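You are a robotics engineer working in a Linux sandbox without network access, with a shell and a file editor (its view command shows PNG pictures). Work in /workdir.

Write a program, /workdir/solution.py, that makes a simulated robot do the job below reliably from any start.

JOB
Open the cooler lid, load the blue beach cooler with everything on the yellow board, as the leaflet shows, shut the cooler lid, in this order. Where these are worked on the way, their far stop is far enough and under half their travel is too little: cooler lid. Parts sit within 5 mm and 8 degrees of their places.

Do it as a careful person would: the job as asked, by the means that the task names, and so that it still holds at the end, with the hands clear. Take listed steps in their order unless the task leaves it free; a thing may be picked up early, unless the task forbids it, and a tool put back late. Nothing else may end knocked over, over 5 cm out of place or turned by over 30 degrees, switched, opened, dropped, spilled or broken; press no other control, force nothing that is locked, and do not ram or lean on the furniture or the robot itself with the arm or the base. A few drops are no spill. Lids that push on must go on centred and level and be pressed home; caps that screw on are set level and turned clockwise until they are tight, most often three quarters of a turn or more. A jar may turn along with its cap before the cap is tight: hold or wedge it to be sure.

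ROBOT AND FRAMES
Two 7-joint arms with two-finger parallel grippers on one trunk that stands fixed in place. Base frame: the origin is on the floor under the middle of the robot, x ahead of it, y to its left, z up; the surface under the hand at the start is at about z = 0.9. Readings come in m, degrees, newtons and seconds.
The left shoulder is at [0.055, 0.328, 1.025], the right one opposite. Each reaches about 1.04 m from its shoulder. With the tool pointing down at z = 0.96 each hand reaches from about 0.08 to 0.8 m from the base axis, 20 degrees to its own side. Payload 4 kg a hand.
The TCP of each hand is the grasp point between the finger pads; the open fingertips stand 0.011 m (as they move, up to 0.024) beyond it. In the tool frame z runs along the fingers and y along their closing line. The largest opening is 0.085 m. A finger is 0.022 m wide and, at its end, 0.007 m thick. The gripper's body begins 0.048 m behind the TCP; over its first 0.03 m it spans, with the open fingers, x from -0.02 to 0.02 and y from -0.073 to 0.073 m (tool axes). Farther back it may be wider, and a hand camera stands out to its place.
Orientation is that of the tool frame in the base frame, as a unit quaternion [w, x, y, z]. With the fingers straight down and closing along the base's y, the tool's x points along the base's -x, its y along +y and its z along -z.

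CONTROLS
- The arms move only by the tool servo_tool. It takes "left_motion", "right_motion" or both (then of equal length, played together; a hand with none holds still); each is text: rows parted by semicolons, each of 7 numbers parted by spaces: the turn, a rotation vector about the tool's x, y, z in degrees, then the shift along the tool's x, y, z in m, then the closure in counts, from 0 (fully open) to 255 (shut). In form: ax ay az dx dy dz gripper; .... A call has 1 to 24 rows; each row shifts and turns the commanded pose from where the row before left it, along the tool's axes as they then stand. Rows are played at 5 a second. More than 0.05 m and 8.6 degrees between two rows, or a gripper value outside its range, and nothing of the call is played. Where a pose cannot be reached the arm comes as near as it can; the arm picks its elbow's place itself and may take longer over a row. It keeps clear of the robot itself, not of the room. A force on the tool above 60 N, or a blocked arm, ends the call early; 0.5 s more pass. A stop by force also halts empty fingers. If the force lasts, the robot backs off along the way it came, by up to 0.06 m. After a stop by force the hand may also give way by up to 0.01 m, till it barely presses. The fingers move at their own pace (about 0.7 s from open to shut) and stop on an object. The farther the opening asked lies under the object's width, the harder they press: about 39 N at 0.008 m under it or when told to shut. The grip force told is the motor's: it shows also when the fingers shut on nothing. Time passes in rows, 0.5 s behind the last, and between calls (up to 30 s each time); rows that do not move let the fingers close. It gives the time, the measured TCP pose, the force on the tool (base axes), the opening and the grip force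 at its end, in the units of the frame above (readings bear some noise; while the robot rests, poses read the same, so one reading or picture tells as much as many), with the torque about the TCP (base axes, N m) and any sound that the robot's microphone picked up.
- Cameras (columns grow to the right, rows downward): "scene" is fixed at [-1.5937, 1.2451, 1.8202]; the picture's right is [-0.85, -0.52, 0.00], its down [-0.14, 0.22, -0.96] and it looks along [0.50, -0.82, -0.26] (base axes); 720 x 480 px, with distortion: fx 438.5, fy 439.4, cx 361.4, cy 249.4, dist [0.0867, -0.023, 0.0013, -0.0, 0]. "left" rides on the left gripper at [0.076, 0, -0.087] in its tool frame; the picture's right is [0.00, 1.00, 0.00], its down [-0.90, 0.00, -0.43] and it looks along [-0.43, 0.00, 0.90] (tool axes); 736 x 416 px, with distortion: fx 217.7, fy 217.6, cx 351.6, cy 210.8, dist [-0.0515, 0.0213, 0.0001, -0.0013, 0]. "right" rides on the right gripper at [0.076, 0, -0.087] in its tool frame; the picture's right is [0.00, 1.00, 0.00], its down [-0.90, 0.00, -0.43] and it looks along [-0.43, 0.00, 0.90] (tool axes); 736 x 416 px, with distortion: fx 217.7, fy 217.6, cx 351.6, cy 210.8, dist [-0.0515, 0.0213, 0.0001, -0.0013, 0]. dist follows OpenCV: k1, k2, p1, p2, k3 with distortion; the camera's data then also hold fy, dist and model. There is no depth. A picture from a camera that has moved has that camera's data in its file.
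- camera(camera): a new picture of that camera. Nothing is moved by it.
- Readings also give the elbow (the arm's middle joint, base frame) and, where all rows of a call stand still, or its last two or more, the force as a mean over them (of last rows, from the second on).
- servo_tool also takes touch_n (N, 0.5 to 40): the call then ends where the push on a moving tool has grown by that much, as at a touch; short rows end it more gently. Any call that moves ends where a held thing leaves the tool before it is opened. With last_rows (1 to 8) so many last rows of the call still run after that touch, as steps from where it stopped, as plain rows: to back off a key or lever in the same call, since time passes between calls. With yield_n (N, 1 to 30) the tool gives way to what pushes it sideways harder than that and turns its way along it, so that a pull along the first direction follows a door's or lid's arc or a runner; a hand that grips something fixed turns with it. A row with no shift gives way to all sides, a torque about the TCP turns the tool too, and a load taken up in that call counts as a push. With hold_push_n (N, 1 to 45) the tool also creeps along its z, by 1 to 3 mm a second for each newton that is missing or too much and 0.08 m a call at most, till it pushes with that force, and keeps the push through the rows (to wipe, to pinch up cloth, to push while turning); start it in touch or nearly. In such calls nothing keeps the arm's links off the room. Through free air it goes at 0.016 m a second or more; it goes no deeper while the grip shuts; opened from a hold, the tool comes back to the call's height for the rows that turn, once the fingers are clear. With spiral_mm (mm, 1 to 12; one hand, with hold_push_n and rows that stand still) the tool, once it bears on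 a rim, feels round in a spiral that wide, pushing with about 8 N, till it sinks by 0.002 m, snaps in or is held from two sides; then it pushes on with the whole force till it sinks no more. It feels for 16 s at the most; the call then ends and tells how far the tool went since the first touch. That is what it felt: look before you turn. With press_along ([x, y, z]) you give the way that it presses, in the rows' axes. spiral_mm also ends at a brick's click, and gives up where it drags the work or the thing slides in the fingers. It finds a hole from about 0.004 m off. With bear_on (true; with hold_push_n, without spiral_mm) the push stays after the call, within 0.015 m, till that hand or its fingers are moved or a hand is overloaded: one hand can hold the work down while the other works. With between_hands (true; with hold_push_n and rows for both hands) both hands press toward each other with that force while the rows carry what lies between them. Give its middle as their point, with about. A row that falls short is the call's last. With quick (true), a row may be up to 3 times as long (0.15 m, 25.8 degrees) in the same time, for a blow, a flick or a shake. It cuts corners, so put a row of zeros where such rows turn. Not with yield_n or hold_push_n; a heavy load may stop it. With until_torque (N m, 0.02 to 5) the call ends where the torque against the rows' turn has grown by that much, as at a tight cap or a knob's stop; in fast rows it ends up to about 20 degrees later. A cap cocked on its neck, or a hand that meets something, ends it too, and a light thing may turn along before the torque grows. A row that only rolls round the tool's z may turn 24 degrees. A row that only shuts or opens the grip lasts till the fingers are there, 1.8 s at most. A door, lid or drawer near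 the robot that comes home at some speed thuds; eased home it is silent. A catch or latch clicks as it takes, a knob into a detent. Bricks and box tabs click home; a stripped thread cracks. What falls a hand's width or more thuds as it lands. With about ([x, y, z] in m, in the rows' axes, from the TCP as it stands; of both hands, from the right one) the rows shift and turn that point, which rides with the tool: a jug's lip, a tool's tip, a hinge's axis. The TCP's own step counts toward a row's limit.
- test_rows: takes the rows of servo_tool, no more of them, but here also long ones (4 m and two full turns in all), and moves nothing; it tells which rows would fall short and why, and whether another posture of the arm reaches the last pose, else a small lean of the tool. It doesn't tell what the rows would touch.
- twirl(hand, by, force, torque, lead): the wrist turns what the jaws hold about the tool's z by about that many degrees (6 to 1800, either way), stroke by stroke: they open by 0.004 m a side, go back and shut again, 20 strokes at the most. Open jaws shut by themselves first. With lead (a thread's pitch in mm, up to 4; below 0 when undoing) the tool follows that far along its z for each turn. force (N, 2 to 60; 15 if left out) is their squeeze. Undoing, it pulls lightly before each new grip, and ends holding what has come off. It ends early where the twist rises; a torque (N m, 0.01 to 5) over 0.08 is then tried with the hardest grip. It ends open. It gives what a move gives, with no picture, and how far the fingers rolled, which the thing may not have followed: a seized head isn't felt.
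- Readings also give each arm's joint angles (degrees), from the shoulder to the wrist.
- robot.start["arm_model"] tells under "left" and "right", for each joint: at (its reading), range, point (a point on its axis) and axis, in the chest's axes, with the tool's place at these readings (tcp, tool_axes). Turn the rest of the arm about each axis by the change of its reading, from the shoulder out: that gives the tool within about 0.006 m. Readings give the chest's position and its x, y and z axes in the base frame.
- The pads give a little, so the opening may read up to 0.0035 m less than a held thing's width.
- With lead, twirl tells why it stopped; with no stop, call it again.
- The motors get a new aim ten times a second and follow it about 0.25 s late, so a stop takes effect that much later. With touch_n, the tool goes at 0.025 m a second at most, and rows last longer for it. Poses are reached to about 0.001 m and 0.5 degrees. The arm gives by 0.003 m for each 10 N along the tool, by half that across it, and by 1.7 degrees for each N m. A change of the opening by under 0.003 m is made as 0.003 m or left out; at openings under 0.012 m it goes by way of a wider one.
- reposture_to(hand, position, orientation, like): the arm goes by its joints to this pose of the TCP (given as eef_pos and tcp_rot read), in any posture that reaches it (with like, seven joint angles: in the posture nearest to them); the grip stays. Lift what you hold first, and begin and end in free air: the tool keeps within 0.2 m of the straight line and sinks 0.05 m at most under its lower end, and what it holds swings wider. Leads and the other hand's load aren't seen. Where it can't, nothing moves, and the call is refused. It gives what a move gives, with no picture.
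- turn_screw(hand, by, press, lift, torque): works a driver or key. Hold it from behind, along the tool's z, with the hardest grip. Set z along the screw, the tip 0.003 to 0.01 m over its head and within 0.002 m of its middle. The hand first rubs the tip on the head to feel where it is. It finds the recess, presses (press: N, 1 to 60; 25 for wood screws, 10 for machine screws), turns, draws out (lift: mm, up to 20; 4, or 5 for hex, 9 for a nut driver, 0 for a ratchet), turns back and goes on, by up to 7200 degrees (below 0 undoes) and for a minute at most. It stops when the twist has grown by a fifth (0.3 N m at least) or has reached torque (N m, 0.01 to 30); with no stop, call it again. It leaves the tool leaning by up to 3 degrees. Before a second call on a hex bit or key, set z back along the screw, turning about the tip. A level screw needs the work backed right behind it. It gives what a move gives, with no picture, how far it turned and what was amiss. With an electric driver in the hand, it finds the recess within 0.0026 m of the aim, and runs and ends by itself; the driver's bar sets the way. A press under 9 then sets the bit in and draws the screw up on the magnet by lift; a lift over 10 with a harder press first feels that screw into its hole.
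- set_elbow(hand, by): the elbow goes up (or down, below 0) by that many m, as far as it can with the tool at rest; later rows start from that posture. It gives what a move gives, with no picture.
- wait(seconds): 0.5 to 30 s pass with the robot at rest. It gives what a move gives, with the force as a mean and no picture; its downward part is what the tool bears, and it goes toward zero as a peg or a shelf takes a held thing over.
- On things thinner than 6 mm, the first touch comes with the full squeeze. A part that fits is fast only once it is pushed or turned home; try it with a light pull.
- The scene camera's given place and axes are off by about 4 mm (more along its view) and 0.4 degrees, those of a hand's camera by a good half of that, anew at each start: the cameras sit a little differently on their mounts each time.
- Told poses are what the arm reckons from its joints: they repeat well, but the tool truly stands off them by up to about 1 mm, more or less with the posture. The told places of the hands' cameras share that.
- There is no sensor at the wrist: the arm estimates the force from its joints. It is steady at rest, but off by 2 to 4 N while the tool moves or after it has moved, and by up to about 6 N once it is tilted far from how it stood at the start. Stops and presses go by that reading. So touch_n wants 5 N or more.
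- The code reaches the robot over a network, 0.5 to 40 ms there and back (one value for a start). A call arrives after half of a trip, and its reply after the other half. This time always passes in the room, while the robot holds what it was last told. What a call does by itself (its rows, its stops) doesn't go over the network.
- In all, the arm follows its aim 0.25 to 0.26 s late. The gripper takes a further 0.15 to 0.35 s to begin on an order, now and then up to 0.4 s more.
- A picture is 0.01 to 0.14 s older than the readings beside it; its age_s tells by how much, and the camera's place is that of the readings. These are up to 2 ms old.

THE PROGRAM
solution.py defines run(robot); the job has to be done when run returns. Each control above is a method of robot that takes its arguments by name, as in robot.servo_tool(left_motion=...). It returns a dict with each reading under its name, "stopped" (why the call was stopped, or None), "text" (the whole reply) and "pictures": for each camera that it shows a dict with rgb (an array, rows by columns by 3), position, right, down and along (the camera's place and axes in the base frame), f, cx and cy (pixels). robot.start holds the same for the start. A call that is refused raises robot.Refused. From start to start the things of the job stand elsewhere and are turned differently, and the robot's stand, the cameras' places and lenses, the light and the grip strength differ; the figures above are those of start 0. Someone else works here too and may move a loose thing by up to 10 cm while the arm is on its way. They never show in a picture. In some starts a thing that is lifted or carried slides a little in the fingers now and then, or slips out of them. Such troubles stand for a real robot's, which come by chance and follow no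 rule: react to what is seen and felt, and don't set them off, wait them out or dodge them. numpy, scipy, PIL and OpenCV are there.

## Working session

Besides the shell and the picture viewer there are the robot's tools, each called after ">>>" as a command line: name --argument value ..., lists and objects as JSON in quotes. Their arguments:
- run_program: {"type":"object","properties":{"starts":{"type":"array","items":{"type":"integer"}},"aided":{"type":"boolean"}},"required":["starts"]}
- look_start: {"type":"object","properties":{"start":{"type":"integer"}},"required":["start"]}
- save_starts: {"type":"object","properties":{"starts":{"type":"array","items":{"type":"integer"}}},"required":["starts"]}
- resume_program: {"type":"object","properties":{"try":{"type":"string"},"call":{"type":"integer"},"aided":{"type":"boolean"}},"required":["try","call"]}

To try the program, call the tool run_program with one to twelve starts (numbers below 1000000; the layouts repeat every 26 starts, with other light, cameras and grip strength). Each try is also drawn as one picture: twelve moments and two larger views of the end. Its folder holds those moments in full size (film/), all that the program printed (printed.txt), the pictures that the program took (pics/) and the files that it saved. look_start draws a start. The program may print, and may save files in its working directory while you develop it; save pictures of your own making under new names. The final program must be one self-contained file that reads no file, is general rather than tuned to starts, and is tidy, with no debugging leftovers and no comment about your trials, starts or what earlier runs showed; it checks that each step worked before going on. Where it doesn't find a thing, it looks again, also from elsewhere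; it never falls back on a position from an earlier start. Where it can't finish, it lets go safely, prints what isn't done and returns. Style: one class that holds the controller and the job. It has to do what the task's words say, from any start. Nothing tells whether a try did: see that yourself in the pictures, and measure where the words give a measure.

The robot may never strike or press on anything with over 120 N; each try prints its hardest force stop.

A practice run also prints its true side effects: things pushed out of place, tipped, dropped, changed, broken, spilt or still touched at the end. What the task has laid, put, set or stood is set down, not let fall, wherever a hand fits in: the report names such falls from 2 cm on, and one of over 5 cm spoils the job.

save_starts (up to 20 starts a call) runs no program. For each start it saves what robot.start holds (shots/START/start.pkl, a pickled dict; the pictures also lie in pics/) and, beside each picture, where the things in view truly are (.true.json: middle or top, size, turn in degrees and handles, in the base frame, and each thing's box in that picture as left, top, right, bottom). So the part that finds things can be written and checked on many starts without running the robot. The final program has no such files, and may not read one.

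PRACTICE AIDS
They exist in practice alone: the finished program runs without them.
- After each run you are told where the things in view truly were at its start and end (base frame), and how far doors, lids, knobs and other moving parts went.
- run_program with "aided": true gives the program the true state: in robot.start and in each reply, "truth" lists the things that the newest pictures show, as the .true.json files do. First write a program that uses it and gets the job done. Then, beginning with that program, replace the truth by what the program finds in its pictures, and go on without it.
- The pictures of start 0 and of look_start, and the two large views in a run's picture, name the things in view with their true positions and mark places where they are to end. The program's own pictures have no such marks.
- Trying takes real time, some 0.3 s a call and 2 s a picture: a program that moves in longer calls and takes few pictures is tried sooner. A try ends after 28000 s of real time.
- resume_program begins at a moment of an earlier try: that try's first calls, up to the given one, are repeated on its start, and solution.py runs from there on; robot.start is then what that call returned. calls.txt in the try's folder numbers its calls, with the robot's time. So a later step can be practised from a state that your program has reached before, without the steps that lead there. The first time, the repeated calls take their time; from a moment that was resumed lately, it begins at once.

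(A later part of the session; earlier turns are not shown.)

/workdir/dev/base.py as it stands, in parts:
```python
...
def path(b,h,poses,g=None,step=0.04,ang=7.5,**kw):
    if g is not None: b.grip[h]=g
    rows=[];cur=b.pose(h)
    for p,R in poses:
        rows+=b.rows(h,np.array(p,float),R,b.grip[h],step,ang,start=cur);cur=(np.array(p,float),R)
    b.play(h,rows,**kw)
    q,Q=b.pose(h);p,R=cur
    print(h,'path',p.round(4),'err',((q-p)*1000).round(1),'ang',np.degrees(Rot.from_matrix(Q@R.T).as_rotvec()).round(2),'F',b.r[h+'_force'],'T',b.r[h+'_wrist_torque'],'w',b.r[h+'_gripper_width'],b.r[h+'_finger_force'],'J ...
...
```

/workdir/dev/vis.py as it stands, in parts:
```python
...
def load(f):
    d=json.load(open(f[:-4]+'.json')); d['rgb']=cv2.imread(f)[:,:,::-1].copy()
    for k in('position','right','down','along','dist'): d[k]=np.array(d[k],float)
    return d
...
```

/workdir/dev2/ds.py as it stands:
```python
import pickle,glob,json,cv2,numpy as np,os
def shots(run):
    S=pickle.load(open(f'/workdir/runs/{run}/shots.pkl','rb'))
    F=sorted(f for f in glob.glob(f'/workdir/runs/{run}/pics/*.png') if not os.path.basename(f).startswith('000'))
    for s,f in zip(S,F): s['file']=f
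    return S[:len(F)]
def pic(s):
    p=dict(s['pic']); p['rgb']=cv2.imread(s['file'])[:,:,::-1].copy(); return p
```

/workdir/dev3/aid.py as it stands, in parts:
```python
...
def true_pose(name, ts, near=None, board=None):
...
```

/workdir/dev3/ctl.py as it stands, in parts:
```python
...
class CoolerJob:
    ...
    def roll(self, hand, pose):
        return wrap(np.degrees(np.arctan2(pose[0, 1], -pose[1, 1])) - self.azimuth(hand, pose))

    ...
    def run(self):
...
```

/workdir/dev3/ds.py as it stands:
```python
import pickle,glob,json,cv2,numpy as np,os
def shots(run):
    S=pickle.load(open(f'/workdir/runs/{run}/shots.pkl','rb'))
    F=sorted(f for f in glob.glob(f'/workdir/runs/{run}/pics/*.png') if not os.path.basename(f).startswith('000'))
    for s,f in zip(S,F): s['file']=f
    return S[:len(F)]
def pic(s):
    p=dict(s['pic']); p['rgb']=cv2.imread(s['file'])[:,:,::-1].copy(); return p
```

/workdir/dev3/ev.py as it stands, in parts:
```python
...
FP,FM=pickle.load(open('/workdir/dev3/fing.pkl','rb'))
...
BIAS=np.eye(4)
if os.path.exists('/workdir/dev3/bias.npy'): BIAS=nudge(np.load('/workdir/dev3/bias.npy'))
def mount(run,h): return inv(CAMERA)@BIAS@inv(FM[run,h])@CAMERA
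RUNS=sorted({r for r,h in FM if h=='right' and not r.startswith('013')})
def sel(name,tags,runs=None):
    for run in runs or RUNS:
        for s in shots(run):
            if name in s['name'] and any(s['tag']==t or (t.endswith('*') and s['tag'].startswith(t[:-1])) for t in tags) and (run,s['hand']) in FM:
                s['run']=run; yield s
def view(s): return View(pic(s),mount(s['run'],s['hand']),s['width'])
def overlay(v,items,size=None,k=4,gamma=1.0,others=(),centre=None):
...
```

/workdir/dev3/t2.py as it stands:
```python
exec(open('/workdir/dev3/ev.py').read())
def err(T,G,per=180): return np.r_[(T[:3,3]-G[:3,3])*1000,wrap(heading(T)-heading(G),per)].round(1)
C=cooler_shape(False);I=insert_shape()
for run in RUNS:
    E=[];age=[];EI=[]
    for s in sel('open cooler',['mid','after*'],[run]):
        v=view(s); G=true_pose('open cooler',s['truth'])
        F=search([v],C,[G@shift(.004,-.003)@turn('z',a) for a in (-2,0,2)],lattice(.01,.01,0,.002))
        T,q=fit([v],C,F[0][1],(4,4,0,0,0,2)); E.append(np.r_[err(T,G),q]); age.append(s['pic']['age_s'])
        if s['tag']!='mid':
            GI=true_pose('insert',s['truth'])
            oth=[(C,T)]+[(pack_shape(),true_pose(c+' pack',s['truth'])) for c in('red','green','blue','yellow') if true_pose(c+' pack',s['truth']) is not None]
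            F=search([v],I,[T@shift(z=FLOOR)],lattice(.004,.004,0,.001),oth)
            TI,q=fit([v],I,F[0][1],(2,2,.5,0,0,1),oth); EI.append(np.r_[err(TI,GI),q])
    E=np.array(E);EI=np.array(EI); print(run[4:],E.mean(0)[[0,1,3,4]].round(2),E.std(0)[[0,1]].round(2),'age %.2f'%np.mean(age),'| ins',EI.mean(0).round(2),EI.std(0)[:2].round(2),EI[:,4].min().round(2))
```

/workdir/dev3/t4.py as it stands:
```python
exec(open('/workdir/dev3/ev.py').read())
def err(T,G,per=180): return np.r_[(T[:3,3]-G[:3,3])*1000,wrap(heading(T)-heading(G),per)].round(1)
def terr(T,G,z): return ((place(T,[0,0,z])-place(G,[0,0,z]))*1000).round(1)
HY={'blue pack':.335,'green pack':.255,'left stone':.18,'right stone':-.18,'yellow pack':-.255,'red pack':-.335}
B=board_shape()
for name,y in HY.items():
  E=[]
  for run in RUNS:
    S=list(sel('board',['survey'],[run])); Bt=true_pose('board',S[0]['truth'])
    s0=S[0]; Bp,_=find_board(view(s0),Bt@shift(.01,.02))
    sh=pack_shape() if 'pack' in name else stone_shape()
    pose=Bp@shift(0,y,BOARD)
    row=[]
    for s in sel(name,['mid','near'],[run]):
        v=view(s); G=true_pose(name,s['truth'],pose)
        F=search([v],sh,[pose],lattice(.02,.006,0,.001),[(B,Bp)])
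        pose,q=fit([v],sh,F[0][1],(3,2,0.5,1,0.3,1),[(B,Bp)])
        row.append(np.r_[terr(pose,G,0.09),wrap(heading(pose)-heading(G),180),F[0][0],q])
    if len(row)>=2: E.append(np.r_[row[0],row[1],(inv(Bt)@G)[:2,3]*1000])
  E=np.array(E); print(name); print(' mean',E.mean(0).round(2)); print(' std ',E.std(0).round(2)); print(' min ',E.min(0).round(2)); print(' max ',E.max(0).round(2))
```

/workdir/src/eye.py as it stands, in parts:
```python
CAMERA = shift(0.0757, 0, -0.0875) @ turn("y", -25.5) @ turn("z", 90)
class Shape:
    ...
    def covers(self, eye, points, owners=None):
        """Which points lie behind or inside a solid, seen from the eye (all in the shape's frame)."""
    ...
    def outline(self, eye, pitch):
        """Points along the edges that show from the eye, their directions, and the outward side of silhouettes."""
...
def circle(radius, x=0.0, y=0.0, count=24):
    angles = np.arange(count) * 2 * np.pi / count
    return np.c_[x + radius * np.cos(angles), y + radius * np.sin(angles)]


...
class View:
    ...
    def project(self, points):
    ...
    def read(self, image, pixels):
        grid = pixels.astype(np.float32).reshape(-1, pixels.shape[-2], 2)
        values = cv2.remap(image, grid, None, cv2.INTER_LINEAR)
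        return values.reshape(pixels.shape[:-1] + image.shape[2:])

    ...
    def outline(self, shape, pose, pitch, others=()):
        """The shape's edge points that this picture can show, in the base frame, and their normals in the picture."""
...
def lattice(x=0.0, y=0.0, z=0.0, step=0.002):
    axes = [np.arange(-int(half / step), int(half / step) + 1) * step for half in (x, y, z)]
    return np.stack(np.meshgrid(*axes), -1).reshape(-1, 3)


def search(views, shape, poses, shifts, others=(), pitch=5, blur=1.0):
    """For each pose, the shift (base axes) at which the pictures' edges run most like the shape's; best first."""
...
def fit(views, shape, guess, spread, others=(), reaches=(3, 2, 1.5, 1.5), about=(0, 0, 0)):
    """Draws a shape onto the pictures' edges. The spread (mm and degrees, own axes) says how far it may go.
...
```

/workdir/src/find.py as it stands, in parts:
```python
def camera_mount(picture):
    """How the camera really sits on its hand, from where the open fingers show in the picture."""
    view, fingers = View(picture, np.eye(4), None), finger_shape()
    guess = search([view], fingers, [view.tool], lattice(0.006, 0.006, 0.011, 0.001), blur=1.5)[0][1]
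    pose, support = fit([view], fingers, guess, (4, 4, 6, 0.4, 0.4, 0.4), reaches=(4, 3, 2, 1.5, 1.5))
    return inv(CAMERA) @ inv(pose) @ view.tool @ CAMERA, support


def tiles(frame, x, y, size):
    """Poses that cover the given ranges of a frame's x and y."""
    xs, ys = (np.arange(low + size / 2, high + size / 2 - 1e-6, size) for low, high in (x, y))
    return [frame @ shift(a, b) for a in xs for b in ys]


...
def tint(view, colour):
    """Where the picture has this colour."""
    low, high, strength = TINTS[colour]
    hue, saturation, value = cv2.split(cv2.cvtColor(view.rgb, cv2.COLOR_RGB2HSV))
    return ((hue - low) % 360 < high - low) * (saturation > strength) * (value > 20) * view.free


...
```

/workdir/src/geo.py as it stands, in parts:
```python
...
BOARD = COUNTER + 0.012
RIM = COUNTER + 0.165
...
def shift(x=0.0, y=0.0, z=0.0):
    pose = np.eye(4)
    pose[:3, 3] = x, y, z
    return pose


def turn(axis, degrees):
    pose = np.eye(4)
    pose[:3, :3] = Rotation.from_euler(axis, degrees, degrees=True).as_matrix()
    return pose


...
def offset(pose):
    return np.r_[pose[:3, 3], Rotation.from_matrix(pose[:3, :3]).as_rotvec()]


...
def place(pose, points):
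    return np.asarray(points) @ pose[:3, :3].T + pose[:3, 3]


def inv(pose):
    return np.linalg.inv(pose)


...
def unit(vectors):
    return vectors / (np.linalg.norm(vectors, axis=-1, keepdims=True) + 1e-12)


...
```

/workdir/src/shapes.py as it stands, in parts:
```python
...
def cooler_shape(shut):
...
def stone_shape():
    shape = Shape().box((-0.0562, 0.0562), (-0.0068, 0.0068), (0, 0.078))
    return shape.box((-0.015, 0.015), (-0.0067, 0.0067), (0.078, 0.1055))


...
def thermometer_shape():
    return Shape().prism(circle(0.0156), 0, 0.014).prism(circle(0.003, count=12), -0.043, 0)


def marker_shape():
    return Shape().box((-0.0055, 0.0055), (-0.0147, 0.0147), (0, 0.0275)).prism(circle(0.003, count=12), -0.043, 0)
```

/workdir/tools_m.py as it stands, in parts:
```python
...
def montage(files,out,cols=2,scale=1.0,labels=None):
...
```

View /workdir/v/a.png

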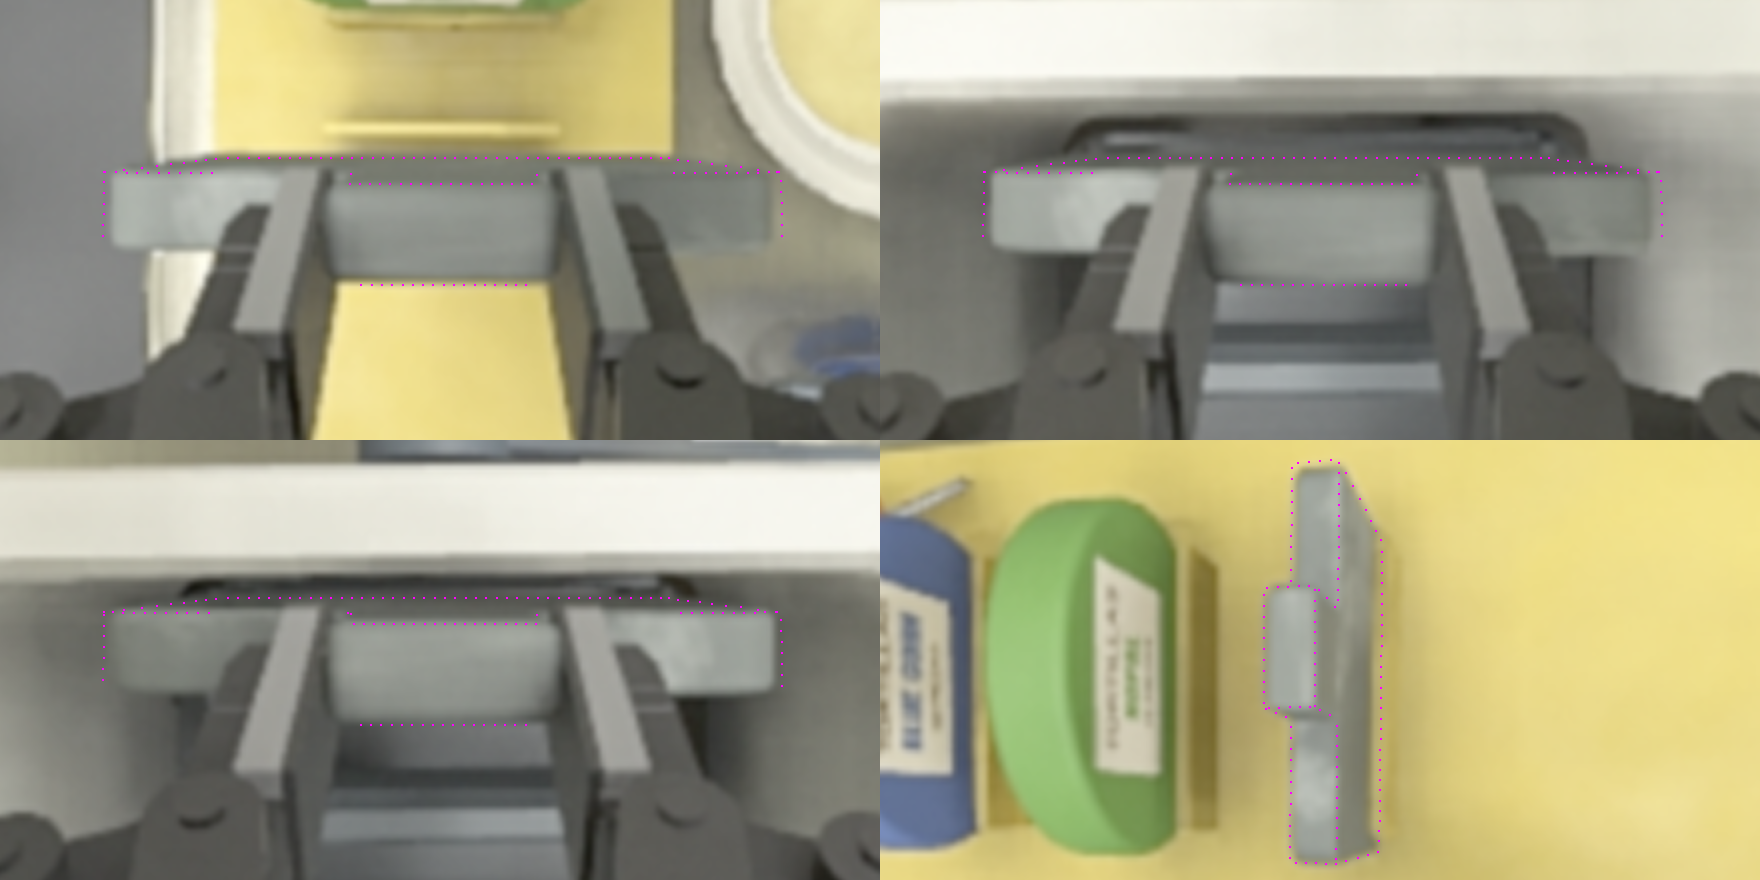

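```bash
cd /workdir && sed -i 's/box((-0.0562, 0.0562), (-0.0068, 0.0068), (0, 0.078))/box((-0.0553, 0.0553), (-0.0067, 0.0067), (0, 0.0773))/; s/box((-0.015, 0.015), (-0.0067, 0.0067), (0.078, 0.1055))/box((-0.0148, 0.0148), (-0.0065, 0.0065), (0.0773, 0.105))/' src/shapes.py && python3 dev3/t5.py 'left stone' | grep held | cut -c1-120 | head -5; cat > dev3/t7.py <<'E'
exec(open('/workdir/dev3/ev.py').read())
ims=[];L=[]
for name,tags in (('thermometer',['early']),('thermometer',['far']),('marker',['far'])):
  for s in sel(name,tags):
    G=true_pose(name,s['truth'])
    if G is None: continue
    v=view(s); ims.append(overlay(v,[(thermometer_shape(),shift(z=5))],size=(70,70),k=3,centre=v.project(G[:3,3]))); L.append(s['run'][9:])
montage(ims,'v/a.png',9,labels=L)
E
python3 dev3/t7.py
```

```text
left stone 0 held prior [ 1.  0. -0.] fit [ 1.   0.4 -0.3] rot [ 0.2 -0.  -0. ] q 0.79 tilt 0 0
left stone 3 held prior [-0.  1. -1.] fit [-0.   0.6 -0.2] rot [ 0.4 -0.   0.1] q 0.84 tilt 0 0
left stone 6 held prior [-0.  1. -0.] fit [-0.3  0.7 -0. ] rot [0.1 0.  0.1] q 0.77 tilt 0 0
left stone 7 held prior [-0.  0. -1.] fit [-0.2 -0.1 -0.2] rot [ 0.3 -0.1  0.3] q 0.87 tilt 0 0
left stone 10 held prior [-1.  0.  0.] fit [-1.1  0.7 -0.5] rot [ 0.7  0.  -0. ] q 0.91 tilt 0 0
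```

View /workdir/v/a.png

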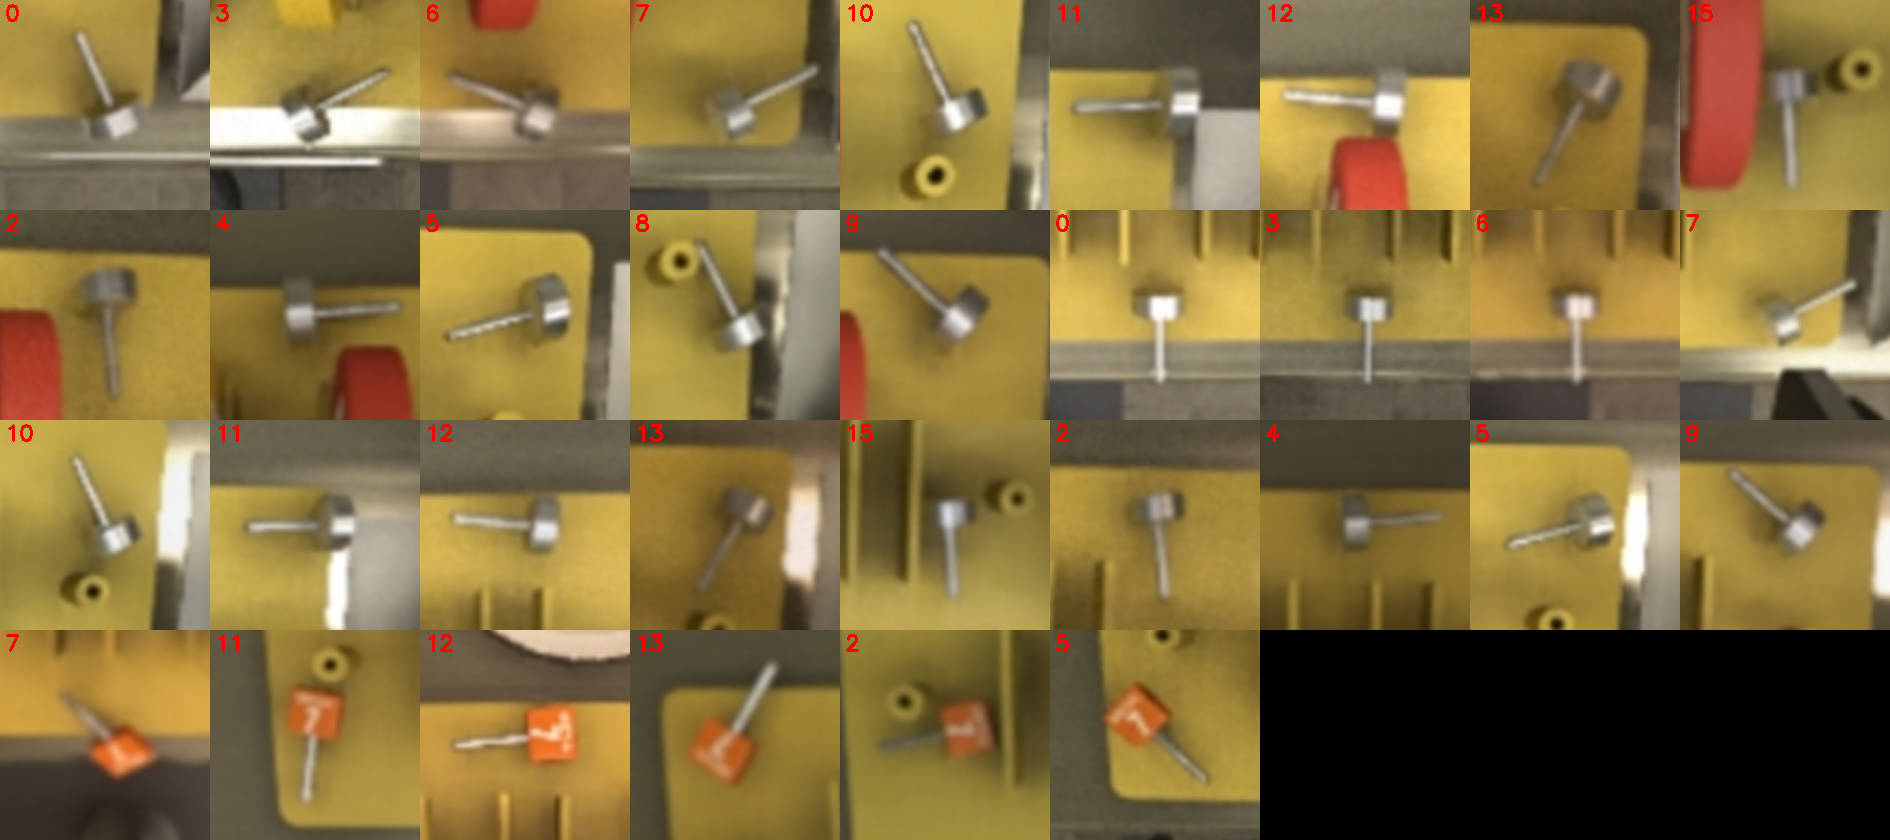

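```bash
cd /workdir && python3 - <<'E'
s=open('/workdir/dev3/ev.py').read()
s=s.replace("def mount(run,h): return inv(CAMERA)@BIAS@inv(FM[run,h])@CAMERA\nRUNS=sorted({r for r,h in FM if h=='right' and not r.startswith('013')})",
'''_M=pickle.load(open('/workdir/dev3/mounts.pkl','rb')) if os.path.exists('/workdir/dev3/mounts.pkl') else {}
def mount(run,h):
    if (run,h) not in _M:
        st=run.split('start')[1]; f=f'/workdir/shots/{st}/start.pkl'
        _M[run,h]=camera_mount(pickle.load(open(f,'rb'))['pictures'][h])[0]; pickle.dump(_M,open('/workdir/dev3/mounts.pkl','wb'))
    return _M[run,h]
RUNS=sorted({r for r,h in FM if h=='right' and not r.startswith('013')})''').replace(" and (run,s['hand']) in FM","")
open('/workdir/dev3/ev.py','w').write(s)
E
python3 dev3/t4.py | grep -v -e min -e max; python3 dev3/t2.py
```

```text
blue pack
 mean [  0.5   -0.16  -0.06  -0.03   0.52   0.84   0.5    0.22   0.05   0.     0.57   0.88   0.31 335.  ]
 std  [0.83 0.61 0.07 0.41 0.04 0.06 0.93 0.72 0.09 0.32 0.02 0.04 2.02 0.  ]
green pack
 mean [  1.16  -0.17  -0.06  -0.07   0.43   0.74   0.81   0.02   0.05   0.01   0.48   0.79   0.31 255.  ]
 std  [1.02 0.7  0.05 0.37 0.02 0.06 0.95 0.65 0.05 0.31 0.02 0.05 1.41 0.  ]
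left stone
 mean [  0.5   -0.21   0.08  -0.1    0.42   0.82  -0.1    0.03   0.09  -0.07   0.45   0.82   0.15 180.  ]
 std  [1.02 0.43 0.04 0.32 0.01 0.03 0.98 0.58 0.05 0.33 0.01 0.03 1.26 0.01]
right stone
 mean [   0.1    -0.06    0.04   -0.13    0.45    0.8     0.12   -0.66    0.09   -0.15    0.46    0.79   -0.15 -180.  ]
 std  [0.81 0.81 0.05 0.38 0.02 0.04 0.91 0.61 0.05 0.39 0.01 0.05 1.12 0.  ]
yellow pack
 mean [   1.38   -0.25   -0.06    0.19    0.49    0.82    1.15   -0.35   -0.05   -0.1     0.48    0.78   -0.15 -255.  ]
 std  [0.86 0.62 0.05 0.36 0.03 0.06 1.02 0.46 0.08 0.37 0.02 0.05 1.17 0.  ]
red pack
 mean [   0.74   -0.15    0.      0.06    0.5     0.81    0.78   -0.05    0.12    0.02    0.52    0.85   -0.31 -335.  ]
 std  [0.75 0.72 0.06 0.32 0.02 0.07 0.76 0.68 0.07 0.32 0.01 0.08 1.82 0.  ]
start0 [ 1.73 -0.47  0.19  0.73] [0.31 0.4 ] age 0.11 | ins [ 1.92 -0.44  0.14 -0.02  0.69] [0.22 0.22] 0.52
start3 [-0.41 -0.94  0.07  0.92] [0.29 0.19] age 0.09 | ins [ 0.37 -0.6   0.03 -0.04  0.68] [0.21 0.26] 0.46
start6 [-0.01 -0.35 -0.35  0.91] [0.43 0.19] age 0.10 | ins [0.46 0.58 0.08 0.07 0.59] [0.16 0.17] 0.42
start7 [ 0.07 -0.57  0.19  0.92] [0.52 0.18] age 0.04 | ins [ 0.96 -0.2   0.37  0.42  0.67] [0.74 0.2 ] 0.49
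start10 [-1.28 -0.31  0.11  0.92] [0.15 0.15] age 0.03 | ins [-1.08  0.38  0.01  0.1   0.69] [0.25 0.21] 0.47
start11 [ 0.47 -0.46 -0.42  0.91] [0.27 0.48] age 0.03 | ins [-0.08 -0.46  0.3   0.18  0.66] [0.35 0.47] 0.46
start12 [-0.17 -0.56  0.2   0.68] [0.87 0.67] age 0.03 | ins [ 0.08 -1.28  0.3  -0.09  0.66] [0.45 0.52] 0.47
start13 [ 0.65 -1.5  -0.3   0.87] [0.29 0.48] age 0.03 | ins [ 1.36 -0.68  0.18 -0.38  0.61] [0.28 0.42] 0.39
start15 [-0.06  1.7  -0.19  0.92] [0.19 0.12] age 0.03 | ins [ 0.61  1.79  0.26 -0.01  0.63] [0.27 0.39] 0.44
start2 [ 1.61 -0.94 -0.09  0.86] [0.5  0.32] age 0.04 | ins [ 2.16 -0.5  -0.03 -0.03  0.65] [0.55 0.3 ] 0.5
start4 [-0.26 -0.44  0.18  0.91] [0.13 0.12] age 0.04 | ins [ 0.86  0.16 -0.23  0.    0.7 ] [0.21 0.09] 0.57
start5 [ 1.69 -0.22 -0.28  0.64] [1.01 0.83] age 0.03 | ins [ 1.48 -1.1   0.3   0.22  0.7 ] [0.54 0.29] 0.54
start8 [-0.6   0.7  -0.4   0.81] [0.3 0. ] age 0.02 | ins [-1.   0.5 -0.6  0.4  0.8] [0. 0.] 0.8
start9 [ 0.18  0.33 -0.06  0.89] [0.1  0.22] age 0.11 | ins [0.54 0.63 0.28 0.17 0.64] [0.16 0.21] 0.46
```

```bash
cd /workdir && cat > dev3/t8.py <<'E'
exec(open('/workdir/dev3/ev.py').read())
C=cooler_shape(False)
for run in RUNS:
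    E=[]
    for s in sel('open cooler',['mid','after*'],[run]):
        v=view(s); G=true_pose('open cooler',s['truth'])
        T,q=fit([v],C,G,(4,4,3,1,1,2)); E.append(np.r_[(place(T,[0,0,RIM])-place(G,[0,0,RIM]))*1000,np.degrees(offset(inv(G)@T)[3:]),q])
    cz=[t['foot_top_z'] for t in s['truth'] if t['name']=='beach cooler']
    m=offset(mount(run,'right'))
    print(run[4:],np.mean(E,0).round(2),'f',round(s['pic']['f'],1),'mount',(m[:3]*1000).round(1),np.degrees(m[3:]).round(2),cz)
E
python3 dev3/t8.py
```

```text
start0 [ 1.29 -0.38  1.24 -0.14 -0.05  0.17  0.93] f 217.7 mount [-0.7  2.5  2.5] [-0.08  0.3   0.16] [[0.9, 1.065]]
start3 [-0.52 -0.73  0.25 -0.1  -0.03  0.05  0.93] f 217.7 mount [-0.5  1.4 -5.1] [ 0.09  0.2  -0.09] [[0.9, 1.065]]
start6 [-0.14 -0.1   0.42 -0.14 -0.09 -0.36  0.92] f 217.7 mount [-2.3 -1.1 -1.3] [-0.05 -0.02  0.07] [[0.9, 1.065]]
start7 [-0.01 -0.44  0.17 -0.07 -0.06  0.18  0.92] f 217.7 mount [-2.5 -0.4 -1.7] [-0.07  0.2   0.03] [[0.9, 1.065]]
start10 [-1.32 -0.15  0.06 -0.1  -0.03  0.09  0.92] f 217.7 mount [0.1 0.8 0.4] [ 0.06  0.31 -0.04] [[0.9, 1.065]]
start11 [ 0.37 -0.31  0.27 -0.09 -0.03 -0.42  0.92] f 217.7 mount [ 0.1  0.4 -4.2] [0.05 0.19 0.11] [[0.9, 1.065]]
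start12 [-0.6  -0.64  0.97 -0.15 -0.06  0.19  0.92] f 217.7 mount [0.7 1.1 0.3] [-0.    0.18  0.15] [[0.9, 1.065]]
start13 [ 0.66 -1.55 -0.4   0.02 -0.04 -0.3   0.93] f 217.7 mount [ 1.6 -0.7  5.6] [-0.    0.17  0.02] [[0.9, 1.065]]
start15 [-0.19  1.6   0.2   0.06 -0.08 -0.16  0.93] f 217.7 mount [ 0.2 -0.5  5.7] [ 0.05 -0.36 -0.01] [[0.9, 1.065]]
start2 [ 1.37 -0.88  0.57 -0.09 -0.   -0.13  0.92] f 217.7 mount [ 2.4 -0.5 -1.4] [ 0.11  0.03 -0.06] [[0.9, 1.065]]
start4 [-0.37 -0.22  0.21 -0.12 -0.07  0.15  0.92] f 217.7 mount [-1.1  1.6 -5.5] [-0.15  0.19  0.12] [[0.9, 1.065]]
start5 [ 0.84 -0.94  1.38 -0.05 -0.01 -0.35  0.92] f 217.7 mount [ 0.9  0.2 -5.5] [0.2  0.14 0.24] [[0.9, 1.065]]
start8 [-0.61  0.52 -0.06 -0.1  -0.05 -0.44  0.93] f 217.7 mount [ 0.2  0.1 -1.5] [-0.26  0.42  0.11] [[0.9, 1.065]]
start9 [ 0.03  0.47  0.64 -0.1  -0.05  0.    0.93] f 217.7 mount [-0.2  2.5  1.4] [0.15 0.24 0.21] [[0.9, 1.065]]
```

```bash
cd /workdir && cat > dev3/t9.py <<'E'
exec(open('/workdir/dev3/ev.py').read())
RESTS={'thermometer':[shift(z=0.0158)@turn('y',90)],'marker':[shift(z=0.0057)@turn('y',90)]}
def perr(T,G): return np.r_[((place(T,[0,0,-0.01])-place(G,[0,0,-0.01]))*1000).round(1),np.degrees(np.arccos(np.clip(T[:3,2]@G[:3,2],-1,1))).round(0)]
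def blobs(v,paint,frame,x,y,z,count):
    step=0.002
    grid=np.stack(np.meshgrid(np.arange(*x,step),np.arange(*y,step),z),-1)[:,:,0]
    px=v.project(place(frame,grid))
    rgb=cv2.GaussianBlur(v.read(v.rgb,px),(0,0),1.5); w=cv2.GaussianBlur(v.read(paint,px),(0,0),2)
    d=[np.linalg.norm(rgb-np.roll(rgb,(int(round(a)),int(round(b))),(0,1)),axis=2) for a,b in circle(11,count=12)]
    m=np.sort(d,0)[2]*w/(30+rgb.mean(2))
    pk=(m==cv2.dilate(m,np.ones((13,13))))&(m>0)
    o=np.argsort(-m[pk])[:count]
    return place(frame,grid[pk][o]),m[pk][o]
for name,tags in (('thermometer',['early']),('thermometer',['far']),('marker',['far'])):
  sh=thermometer_shape() if name=='thermometer' else marker_shape()
  for s in sel(name,tags):
    G=true_pose(name,s['truth']); B=true_pose('board',s['truth'])
    if B is None: B=true_pose('board',next(sel('board',['survey'],[s['run']]))['truth'])
    if G is None: continue
    v=view(s); t=time.time()
    if name=='marker': paint=tint(v,'orange')
    else:
        sat=cv2.cvtColor(v.rgb,cv2.COLOR_RGB2HSV)[...,1]; paint=np.clip((0.5-sat)/0.15,0,1)*v.free
    P,m=blobs(v,paint.astype(np.float32),B,(-0.14,0.2),(-0.55,0.0) if name=='thermometer' else (0,0.55),BOARD+0.012,12)
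    R=[]
    for p in P:
        poses=[shift(p[0],p[1],BOARD)@turn('z',a)@r@shift(z=-0.01) for a in range(0,360,12) for r in RESTS[name]]
        F=search([v],sh,poses,lattice(0.012,0.012,0,0.002),pitch=3,blur=0.7)
        T,q=fit([v],sh,F[0][1],(0.5,3,3,8,3,0))
        R.append((F[0][0],q,T))
    e=[np.linalg.norm(perr(T,G)[:2]) for _,_,T in R]; k=int(np.argmin(e))
    F=[(round(a,2),round(q,2)) for (a,q,T),ee in zip(R,e) if ee>15]
    print(name[:5],s['run'][9:],tags[0],'rank',k,m[k].round(2),'true',round(R[k][0],2),round(R[k][1],2),perr(R[k][2],G),'false',max(f[0] for f in F) if F else 0,max(f[1] for f in F) if F else 0,round(time.time()-t,1))
E
python3 dev3/t9.py
```

```text
therm 0 early rank 9 0.66 true 0.17 0.51 [ 15.8 -44.8  -0.2  17. ] false 0.21 0.53 0.3
therm 3 early rank 10 0.75 true 0.16 0.33 [-47.6  57.1  -0.2 107. ] false 0.3 0.68 0.3
therm 6 early rank 11 0.62 true 0.13 0.31 [-36.4  80.5  -0.2   6. ] false 0.26 0.66 0.3
therm 7 early rank 8 0.62 true 0.18 0.39 [ 36.4 -76.3  -0.2  64. ] false 0.24 0.44 0.3
therm 10 early rank 11 0.73 true 0.14 0.44 [-18.1 -42.2  -0.3 163. ] false 0.32 0.68 0.3
therm 11 early rank 8 0.69 true 0.26 0.59 [ 0.7 -1.1 -0.2  3. ] false 0.32 0.69 0.3
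therm 12 early rank 8 0.71 true 0.16 0.36 [-103.2  166.4   -0.2   96. ] false 0.27 0.75 0.3
therm 13 early rank 6 0.72 true 0.15 0.34 [ -93.3 -155.7   -0.1   91. ] false 0.24 0.63 0.3
therm 15 early rank 10 0.62 true 0.22 0.37 [-67.3 -90.8  -0.1 152. ] false 0.26 0.58 0.3
therm 2 early rank 8 0.69 true 0.15 0.29 [-78.6 -83.7  -0.2   3. ] false 0.29 0.65 0.3
therm 4 early rank 8 0.67 true 0.27 0.56 [ 2.9  1.  -0.2  1. ] false 0.29 0.69 0.3
therm 5 early rank 9 0.81 true 0.14 0.33 [-98.6 -70.8  -0.1 171. ] false 0.29 0.62 0.3
therm 8 early rank 3 1.19 true 0.15 0.35 [-30.9   1.4  -0.2  30. ] false 0.24 0.71 0.3
therm 9 early rank 9 0.63 true 0.27 0.62 [ 2.5 -0.6 -0.1  2. ] false 0.26 0.7 0.3
therm 0 far rank 3 0.62 true 0.3 0.76 [ 1.8 -1.4 -0.3  1. ] false 0.24 0.6 0.3
therm 3 far rank 4 0.62 true 0.27 0.69 [ 0.3 -1.8 -0.2  1. ] false 0.25 0.62 0.3
therm 6 far rank 2 0.62 true 0.31 0.78 [ 1.5 -0.3 -0.2  0. ] false 0.29 0.68 0.3
therm 7 far rank 4 0.61 true 0.16 0.37 [ 14.9 -26.   -0.2 147. ] false 0.22 0.44 0.3
therm 10 far rank 10 0.53 true 0.19 0.52 [ 0.4  0.5 -0.2  3. ] false 0.19 0.55 0.3
therm 11 far rank 10 0.45 true 0.16 0.37 [-23.2  -4.3  -0.2  22. ] false 0.2 0.72 0.3
therm 12 far rank 9 0.66 true 0.16 0.34 [113.7 182.4  -0.2  13. ] false 0.2 0.56 0.3
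therm 13 far rank 0 0.67 true 0.15 0.37 [  2.3 -31.1  -0.2 152. ] false 0.2 0.48 0.3
therm 15 far rank 5 0.69 true 0.21 0.63 [ 0.9  1.  -0.1  1. ] false 0.2 0.49 0.3
therm 2 far rank 9 0.44 true 0.17 0.34 [ -5.4 -90.7  -0.2   5. ] false 0.21 0.64 0.3
therm 4 far rank 10 0.56 true 0.3 0.57 [ 1.5 -0.2 -0.2  1. ] false 0.18 0.49 0.3
therm 5 far rank 7 1.03 true 0.12 0.45 [-92.1 -55.2  -0.2  73. ] false 0.16 0.45 0.3
therm 9 far rank 3 0.62 true 0.25 0.62 [ 1.4 -0.8 -0.2  1. ] false 0.24 0.63 0.3
marke 0 far rank 0 0.36 true 0.3 0.68 [-4.3  1.1 -5.2 25. ] false 0 0 0.0
marke 3 far rank 0 0.3 true 0.33 0.75 [ 1.1  0.2 -0.3  2. ] false 0 0 0.1
marke 6 far rank 0 0.33 true 0.33 0.63 [ 1.9  0.9 -0.3  0. ] false 0 0 0.0
marke 7 far rank 0 0.5 true 0.28 0.55 [-2.6  1.4 -6.1 26. ] false 0 0 0.0
marke 10 far rank 0 0.25 true 0.34 0.69 [-1.5  1.2 -0.3  0. ] false 0 0 0.1
marke 11 far rank 0 0.31 true 0.36 0.68 [-1.6  0.6 -0.3  1. ] false 0 0 0.1
marke 12 far rank 1 0.27 true 0.36 0.64 [-0.5 -1.1 -0.3  0. ] false 0.16 0.37 0.1
marke 13 far rank 0 0.28 true 0.36 0.72 [ 0.8  1.1 -0.3  0. ] false 0 0 0.0
marke 15 far rank 1 0.24 true 0.31 0.7 [ 1.   1.1 -0.3  0. ] false 0 0 0.1
marke 2 far rank 0 0.27 true 0.35 0.65 [-0.2 -0.8 -0.3  0. ] false 0 0 0.0
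marke 5 far rank 0 0.33 true 0.31 0.69 [ 0.4  0.6 -0.2  2. ] false 0 0 0.1
marke 9 far rank 0 0.37 true 0.28 0.73 [-0.9 -2.5 -0.3  0. ] false 0 0 0.0
```

```bash
cd /workdir && cat > dev3/t9.py <<'E'
exec(open('/workdir/dev3/ev.py').read())
RESTS={'thermometer':[shift(z=0.0158)@turn('y',90)],'marker':[shift(z=0.0057)@turn('y',90)]}
def perr(T,G): return np.r_[((place(T,[0,0,-0.01])-place(G,[0,0,-0.01]))*1000).round(1),np.degrees(np.arccos(np.clip(T[:3,2]@G[:3,2],-1,1))).round(0)]
def sil(v,shape,pose,pitch):
    eye=v.pose[:3,3]
    points,along,outward=shape.outline(place(inv(pose),eye),pitch/np.linalg.norm(eye-pose[:3,3]))
    ray=unit(points-place(inv(pose),eye)); n=unit(np.cross(along,ray)); n*=np.sign((n*outward).sum(1))[:,None]
    keep=n.any(1)&~shape.covers(place(inv(pose),eye),points+0.004*n+0.1*ray)
    return place(pose,(points-0.003*n)[keep]),place(pose,(points+0.004*n)[keep])
def feats(v):
    L=np.log(v.rgb+12); sat=cv2.cvtColor(v.rgb,cv2.COLOR_RGB2HSV)[...,1]
    return np.dstack([L[...,0]-L[...,1],L[...,2]-L[...,1],WI*L[...,1],np.clip((0.55-sat)/0.2,0,1)*v.free]).astype(np.float32)
def scan(v,F,shape,poses,shifts):
    out=[]
    for pose in poses:
        a,b=sil(v,shape,pose,0.006)
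        slide=(v.project(pose[:3,3]+shifts)-v.project(pose[:3,3]))[:,None]
        i,o=v.read(F,v.project(a)+slide),v.read(F,v.project(b)+slide)
        d=((i-o)[...,:3]**2).sum(2)
        s=(i[...,3]*d/(d+D0**2)).mean(1)
        out.append((s.max(),shift(*shifts[s.argmax()])@pose))
    return sorted(out,key=lambda r:-r[0])
WI=float(sys.argv[1]);D0=float(sys.argv[2])
for name,tags in (('thermometer',['early']),('thermometer',['far'])):
  sh=thermometer_shape()
  for s in sel(name,tags):
    G=true_pose(name,s['truth']); B=true_pose('board',s['truth'])
    v=view(s); t=time.time(); F=feats(v)
    poses=[T@shift(z=BOARD)@turn('z',a)@RESTS[name][0] for T in tiles(B,(-0.13,0.2),(-0.55,-0.0),0.11) for a in range(0,360,12)]
    R=scan(v,F,sh,poses,lattice(0.056,0.056,0,0.002))
    e=np.array([np.linalg.norm(perr(T,G)[:2]) for _,T in R]); k=np.flatnonzero(e<10); f=np.flatnonzero(e>30)[0]
    k=k[0] if len(k) else -1
    print(name[:5],s['run'][9:],tags[0],'rank',k,'true',round(R[k][0],2),perr(R[k][1],G),'false',round(R[f][0],2),place(inv(B),R[f][1][:3,3])[:2].round(2),round(time.time()-t,1))
E
python3 dev3/t9.py 0.5 0.3
```

```text
therm 0 early rank 0 true 0.53 [-3.4 -4.7 -0.2  3. ] false 0.45 [ 0.01 -0.07] 2.8
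therm 3 early rank -1 true 0.02 [  74.4 -169.5   -0.2  146. ] false 0.52 [ 0.07 -0.1 ] 2.8
therm 6 early rank 7 true 0.42 [ 1.   0.1 -0.2  4. ] false 0.55 [ 0.05 -0.12] 2.9
therm 7 early rank 0 true 0.54 [ 1.3 -3.1 -0.2  3. ] false 0.43 [ 0.11 -0.1 ] 2.9
therm 10 early rank 0 true 0.57 [-1.4 -0.6 -0.2  4. ] false 0.53 [ 0.06 -0.1 ] 2.7
therm 11 early rank 3 true 0.47 [ 1.8 -2.1 -0.2  4. ] false 0.51 [ 0.07 -0.1 ] 2.4
therm 12 early rank 1 true 0.52 [ 2.  -1.4 -0.2  0. ] false 0.52 [ 0.07 -0.12] 2.2
therm 13 early rank 2 true 0.48 [ 3.4 -1.6 -0.2  4. ] false 0.5 [ 0.07 -0.1 ] 2.2
therm 15 early rank 0 true 0.51 [ 1.2  1.4 -0.2  6. ] false 0.51 [ 0.07 -0.1 ] 2.2
therm 2 early rank 0 true 0.53 [ 5.5  0.8 -0.2  3. ] false 0.48 [ 0.07 -0.1 ] 2.4
therm 4 early rank 0 true 0.59 [ 2.5  0.1 -0.2  1. ] false 0.51 [ 0.07 -0.1 ] 2.6
therm 5 early rank 2 true 0.53 [ 3.6 -4.7 -0.2  3. ] false 0.54 [-0.05 -0.11] 2.9
therm 8 early rank 1 true 0.55 [ 1.  -0.7 -0.2  7. ] false 0.57 [ 0.07 -0.1 ] 2.8
therm 9 early rank 0 true 0.63 [ 1.8 -0.7 -0.2  3. ] false 0.53 [ 0.06 -0.11] 2.7
therm 0 far rank 4 true 0.38 [-2.  -2.1 -0.2  1. ] false 0.41 [ 0.19 -0.14] 2.7
therm 3 far rank 5 true 0.36 [-0.  -1.  -0.2  0. ] false 0.41 [ 0.19 -0.16] 2.8
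therm 6 far rank 3 true 0.37 [-2.  -0.1 -0.2  1. ] false 0.41 [ 0.2  -0.13] 2.7
therm 7 far rank 0 true 0.49 [ 1.3 -4.1 -0.2  3. ] false 0.37 [ 0.17 -0.19] 2.6
therm 10 far rank 0 true 0.57 [-2.4 -0.6 -0.2  4. ] false 0.41 [ 0.2  -0.13] 2.6
therm 11 far rank 0 true 0.46 [ 1.8 -2.1 -0.2  4. ] false 0.39 [-0.07 -0.46] 2.6
therm 12 far rank 0 true 0.52 [ 2.  -1.4 -0.2  0. ] false 0.43 [ 0.2  -0.17] 2.8
therm 13 far rank 0 true 0.4 [ 2.4 -1.6 -0.2  4. ] false 0.36 [-0.1  -0.46] 2.8
therm 15 far rank 0 true 0.47 [-0.8  1.4 -0.2  6. ] false 0.43 [-0.08 -0.46] 2.9
therm 2 far rank 0 true 0.54 [ 3.5  0.8 -0.2  3. ] false 0.4 [ 0.2  -0.16] 2.9
therm 4 far rank 0 true 0.58 [ 2.5  0.1 -0.2  1. ] false 0.36 [-0.12 -0.16] 2.9
therm 5 far rank 0 true 0.55 [ 1.6 -1.7 -0.2  3. ] false 0.44 [-0.12 -0.37] 2.7
therm 9 far rank 0 true 0.55 [-0.2 -1.7 -0.2  3. ] false 0.41 [ 0.2  -0.17] 2.7
```

```bash
cd /workdir && cat > dev3/t9.py <<'E'
exec(open('/workdir/dev3/ev.py').read())
RESTS={'thermometer':[shift(z=0.0158)@turn('y',90)],'marker':[shift(z=0.0057)@turn('y',90)]}
def perr(T,G): return np.r_[((place(T,[0,0,-0.01])-place(G,[0,0,-0.01]))*1000).round(1),np.degrees(np.arccos(np.clip(T[:3,2]@G[:3,2],-1,1))).round(0)]
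def spot(v,frame,x,y,z):
    step=0.0015
    grid=np.stack(np.meshgrid(np.arange(*x,step),np.arange(*y,step),z),-1)[:,:,0]
    px=v.project(place(frame,grid))
    rgb=v.read(v.rgb,px); L=np.log(rgb+12); free=v.read(v.free,px)
    f=np.dstack([L[...,0]-L[...,1],L[...,2]-L[...,1],WI*L[...,1]])
    sat=cv2.cvtColor(rgb,cv2.COLOR_RGB2HSV)[...,1]
    grey=np.clip((0.6-sat)/0.2,0,1)*free
    def moved(im,d): return cv2.warpAffine(im,np.c_[np.eye(2),-d/step],im.shape[1::-1],borderMode=cv2.BORDER_REPLICATE)
    def ridge(im,d):
        r=np.maximum(((im-moved(im,d))*(im-moved(im,-d))).sum(2),0)
        return r/(r+D0**2)
    soft=cv2.GaussianBlur(f,(0,0),1.5)
    angles=np.arange(0,360,7.5); U=np.c_[np.cos(np.radians(angles)),np.sin(np.radians(angles))]
    S=[]
    for u in U:
        n=u[::-1]*[1,-1]
        line=ridge(f,0.007*n)*grey
        stem=np.array([moved(line,k*u) for k in (0.016,0.023,0.030,0.037,0.044)]).mean(0)-0.5*moved(line,0.064*u)
        across=ridge(soft,0.017*u)*grey
        head=(moved(across,0.009*n)+moved(across,-0.009*n)+ridge(soft,0.023*n)*grey)/3
        S.append(np.maximum(stem,0)*head)
    S=np.sqrt(np.array(S)); m=S.max(0)
    pk=(m==cv2.dilate(m,np.ones((21,21))))&(m>0.1); o=np.argsort(-m[pk])[:8]
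    return [(s,frame@shift(*p)@turn('z',a+180)@turn('y',90)@shift(z=-0.007)) for s,p,a in zip(m[pk][o],grid[pk][o],angles[S.argmax(0)[pk][o]])]
WI=float(sys.argv[1]);D0=float(sys.argv[2]);M=[]
for name,tags in (('thermometer',['early']),('thermometer',['far']),('thermometer',['mid'])):
  sh=thermometer_shape()
  for s in sel(name,tags):
    G=true_pose(name,s['truth']); B=true_pose('board',s['truth'])
    v=view(s); t=time.time()
    R=spot(v,B,(-0.16,0.2),(-0.56,0.0),BOARD+0.016)
    e=np.array([np.linalg.norm(perr(T,G)[:2]) for _,T in R]); k=np.flatnonzero(e<10); f=np.flatnonzero(e>30)[0]
    k=k[0] if len(k) else -1
    M.append((k,R[k][0],R[f][0]))
    if len(sys.argv)>3: print(name[:5],s['run'][9:],tags[0],'rank',k,'true',round(R[k][0],2),perr(R[k][1],G),'false',round(R[f][0],2),place(inv(B),R[f][1][:3,3])[:2].round(2),round(time.time()-t,1))
M=np.array(M); print(WI,D0,M[:,0].astype(int),M[:,1:].mean(0))
E
python3 dev3/t9.py 0.5 0.2 v
```

```text
therm 0 early rank 0 true 0.72 [-4.8 -5.7  0.   3. ] false 0.53 [ 0.02 -0.02] 0.6
therm 3 early rank -1 true 0.47 [ 40.1 265.9   0.  159. ] false 0.59 [-0.12 -0.25] 0.6
therm 6 early rank 0 true 0.61 [-0.1 -1.2  0.   1. ] false 0.49 [ 0.16 -0.19] 0.6
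therm 7 early rank 0 true 0.82 [ 2.8 -6.7  0.   3. ] false 0.52 [-0.05 -0.47] 0.6
therm 10 early rank 0 true 0.87 [ 0.6 -0.7  0.   2. ] false 0.5 [-0.05 -0.02] 0.6
therm 11 early rank 0 true 0.65 [-0.7 -8.   0.   2. ] false 0.5 [-0.09 -0.57] 0.6
therm 12 early rank 0 true 0.88 [ 0.5 -3.1  0.   2. ] false 0.7 [ 0.08 -0.12] 0.6
therm 13 early rank 0 true 0.87 [ 5.9 -4.2  0.   2. ] false 0.47 [-0.04 -0.09] 0.6
therm 15 early rank 0 true 0.83 [ 3.5 -0.   0.   6. ] false 0.56 [ 0.08 -0.1 ] 0.6
therm 2 early rank 0 true 0.83 [ 3.9 -1.5  0.   2. ] false 0.5 [-0.05 -0.09] 0.6
therm 4 early rank 0 true 0.88 [ 2.9 -0.5  0.   5. ] false 0.51 [ 0.14 -0.21] 0.6
therm 5 early rank 0 true 0.87 [ 3.3 -4.7  0.   0. ] false 0.66 [ 0.09 -0.12] 0.6
therm 8 early rank 0 true 0.82 [-1.3  0.3  0.   1. ] false 0.55 [-0.05 -0.  ] 0.6
therm 9 early rank 0 true 0.87 [ 2.5 -0.6  0.   2. ] false 0.5 [ 0.06 -0.11] 0.6
therm 0 far rank 0 true 0.77 [ 1.5 -1.6  0.   1. ] false 0.49 [ 0.14 -0.21] 0.6
therm 3 far rank 0 true 0.73 [-3.5 -1.   0.   0. ] false 0.4 [-0.09 -0.51] 0.6
therm 6 far rank 0 true 0.76 [ 0.  -1.1  0.   1. ] false 0.55 [ 0.15 -0.2 ] 0.6
therm 7 far rank 0 true 0.76 [ 2.3 -4.7  0.   3. ] false 0.53 [-0.05 -0.47] 0.6
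therm 10 far rank 0 true 0.86 [-1.9 -1.7  0.   2. ] false 0.56 [ 0.14 -0.2 ] 0.6
therm 11 far rank 1 true 0.49 [ 4.4 -8.6  0.  13. ] false 0.43 [ 0.15 -0.19] 0.6
therm 12 far rank 0 true 0.86 [ 1.  -3.2  0.   2. ] false 0.56 [-0.14 -0.33] 0.6
therm 13 far rank 0 true 0.82 [ 2.4 -2.2  0.   2. ] false 0.54 [ 0.15 -0.19] 0.6
therm 15 far rank 0 true 0.82 [ 0.5 -0.5  0.   6. ] false 0.51 [ 0.13 -0.19] 0.6
therm 2 far rank 0 true 0.85 [ 2.5 -0.5  0.   2. ] false 0.4 [ 0.15 -0.22] 0.6
therm 4 far rank 0 true 0.87 [ 1.2 -0.3  0.   3. ] false 0.58 [-0.13 -0.15] 0.6
therm 5 far rank 0 true 0.81 [ 0.8 -0.7  0.   0. ] false 0.58 [ 0.05 -0.45] 0.6
therm 9 far rank 0 true 0.88 [-0.  -3.1  0.   2. ] false 0.44 [ 0.14 -0.22] 0.6
therm 0 mid rank 0 true 0.75 [ 1.2 -2.7  0.   3. ] false 0.59 [-0.08 -0.57] 0.6
therm 0 mid rank 0 true 0.83 [ 4.5 -0.1  0.   1. ] false 0.44 [-0.12 -0.21] 0.6
therm 3 mid rank 0 true 0.77 [-0.2 -2.6  0.   2. ] false 0.63 [ 0.   -0.35] 0.6
therm 3 mid rank 0 true 0.82 [ 1. -1.  0.  0.] false 0.46 [-0.12 -0.14] 0.6
therm 6 mid rank 0 true 0.81 [-0.1 -2.7  0.   1. ] false 0.55 [-0.15 -0.13] 0.6
therm 6 mid rank 0 true 0.83 [ 1.5 -1.1  0.   1. ] false 0.42 [-0.12 -0.23] 0.6
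therm 7 mid rank 0 true 0.86 [ 0.8 -3.2  0.   3. ] false 0.48 [-0.14 -0.14] 0.6
therm 10 mid rank 0 true 0.87 [-1.9 -1.7  0.   2. ] false 0.51 [ 0.03 -0.45] 0.6
therm 11 mid rank 2 true 0.47 [ -0.2   7.5   0.  178. ] false 0.61 [ 0.17 -0.17] 0.6
therm 12 mid rank 0 true 0.88 [-0.4 -7.7  0.   2. ] false 0.34 [-0.11 -0.23] 0.6
therm 13 mid rank 0 true 0.86 [ 2.4 -2.2  0.   2. ] false 0.54 [ 0.17 -0.18] 0.6
therm 15 mid rank 0 true 0.84 [ 2. -2.  0.  6.] false 0.43 [-0.1  -0.46] 0.6
therm 2 mid rank 0 true 0.87 [ 1. -2.  0.  2.] false 0.56 [ 0.15 -0.22] 0.6
therm 2 mid rank 0 true 0.84 [ 4.9 -3.8  0.   7. ] false 0.5 [-0.1  -0.45] 0.6
therm 4 mid rank 0 true 0.88 [-0.3 -1.8  0.   3. ] false 0.49 [-0.09 -0.43] 0.6
therm 5 mid rank 0 true 0.84 [ 2.3 -2.2  0.   0. ] false 0.56 [ 0.17 -0.18] 0.6
therm 9 mid rank 0 true 0.88 [-0.  -3.1  0.   2. ] false 0.57 [ 0.17 -0.22] 0.6
0.5 0.2 [ 0 -1  0  0  0  0  0  0  0  0  0  0  0  0  0  0  0  0  0  1  0  0  0  0  0  0  0  0  0  0  0  0  0  0  0  2  0  0  0  0  0  0  0  0] [0.7997 0.5191]
```

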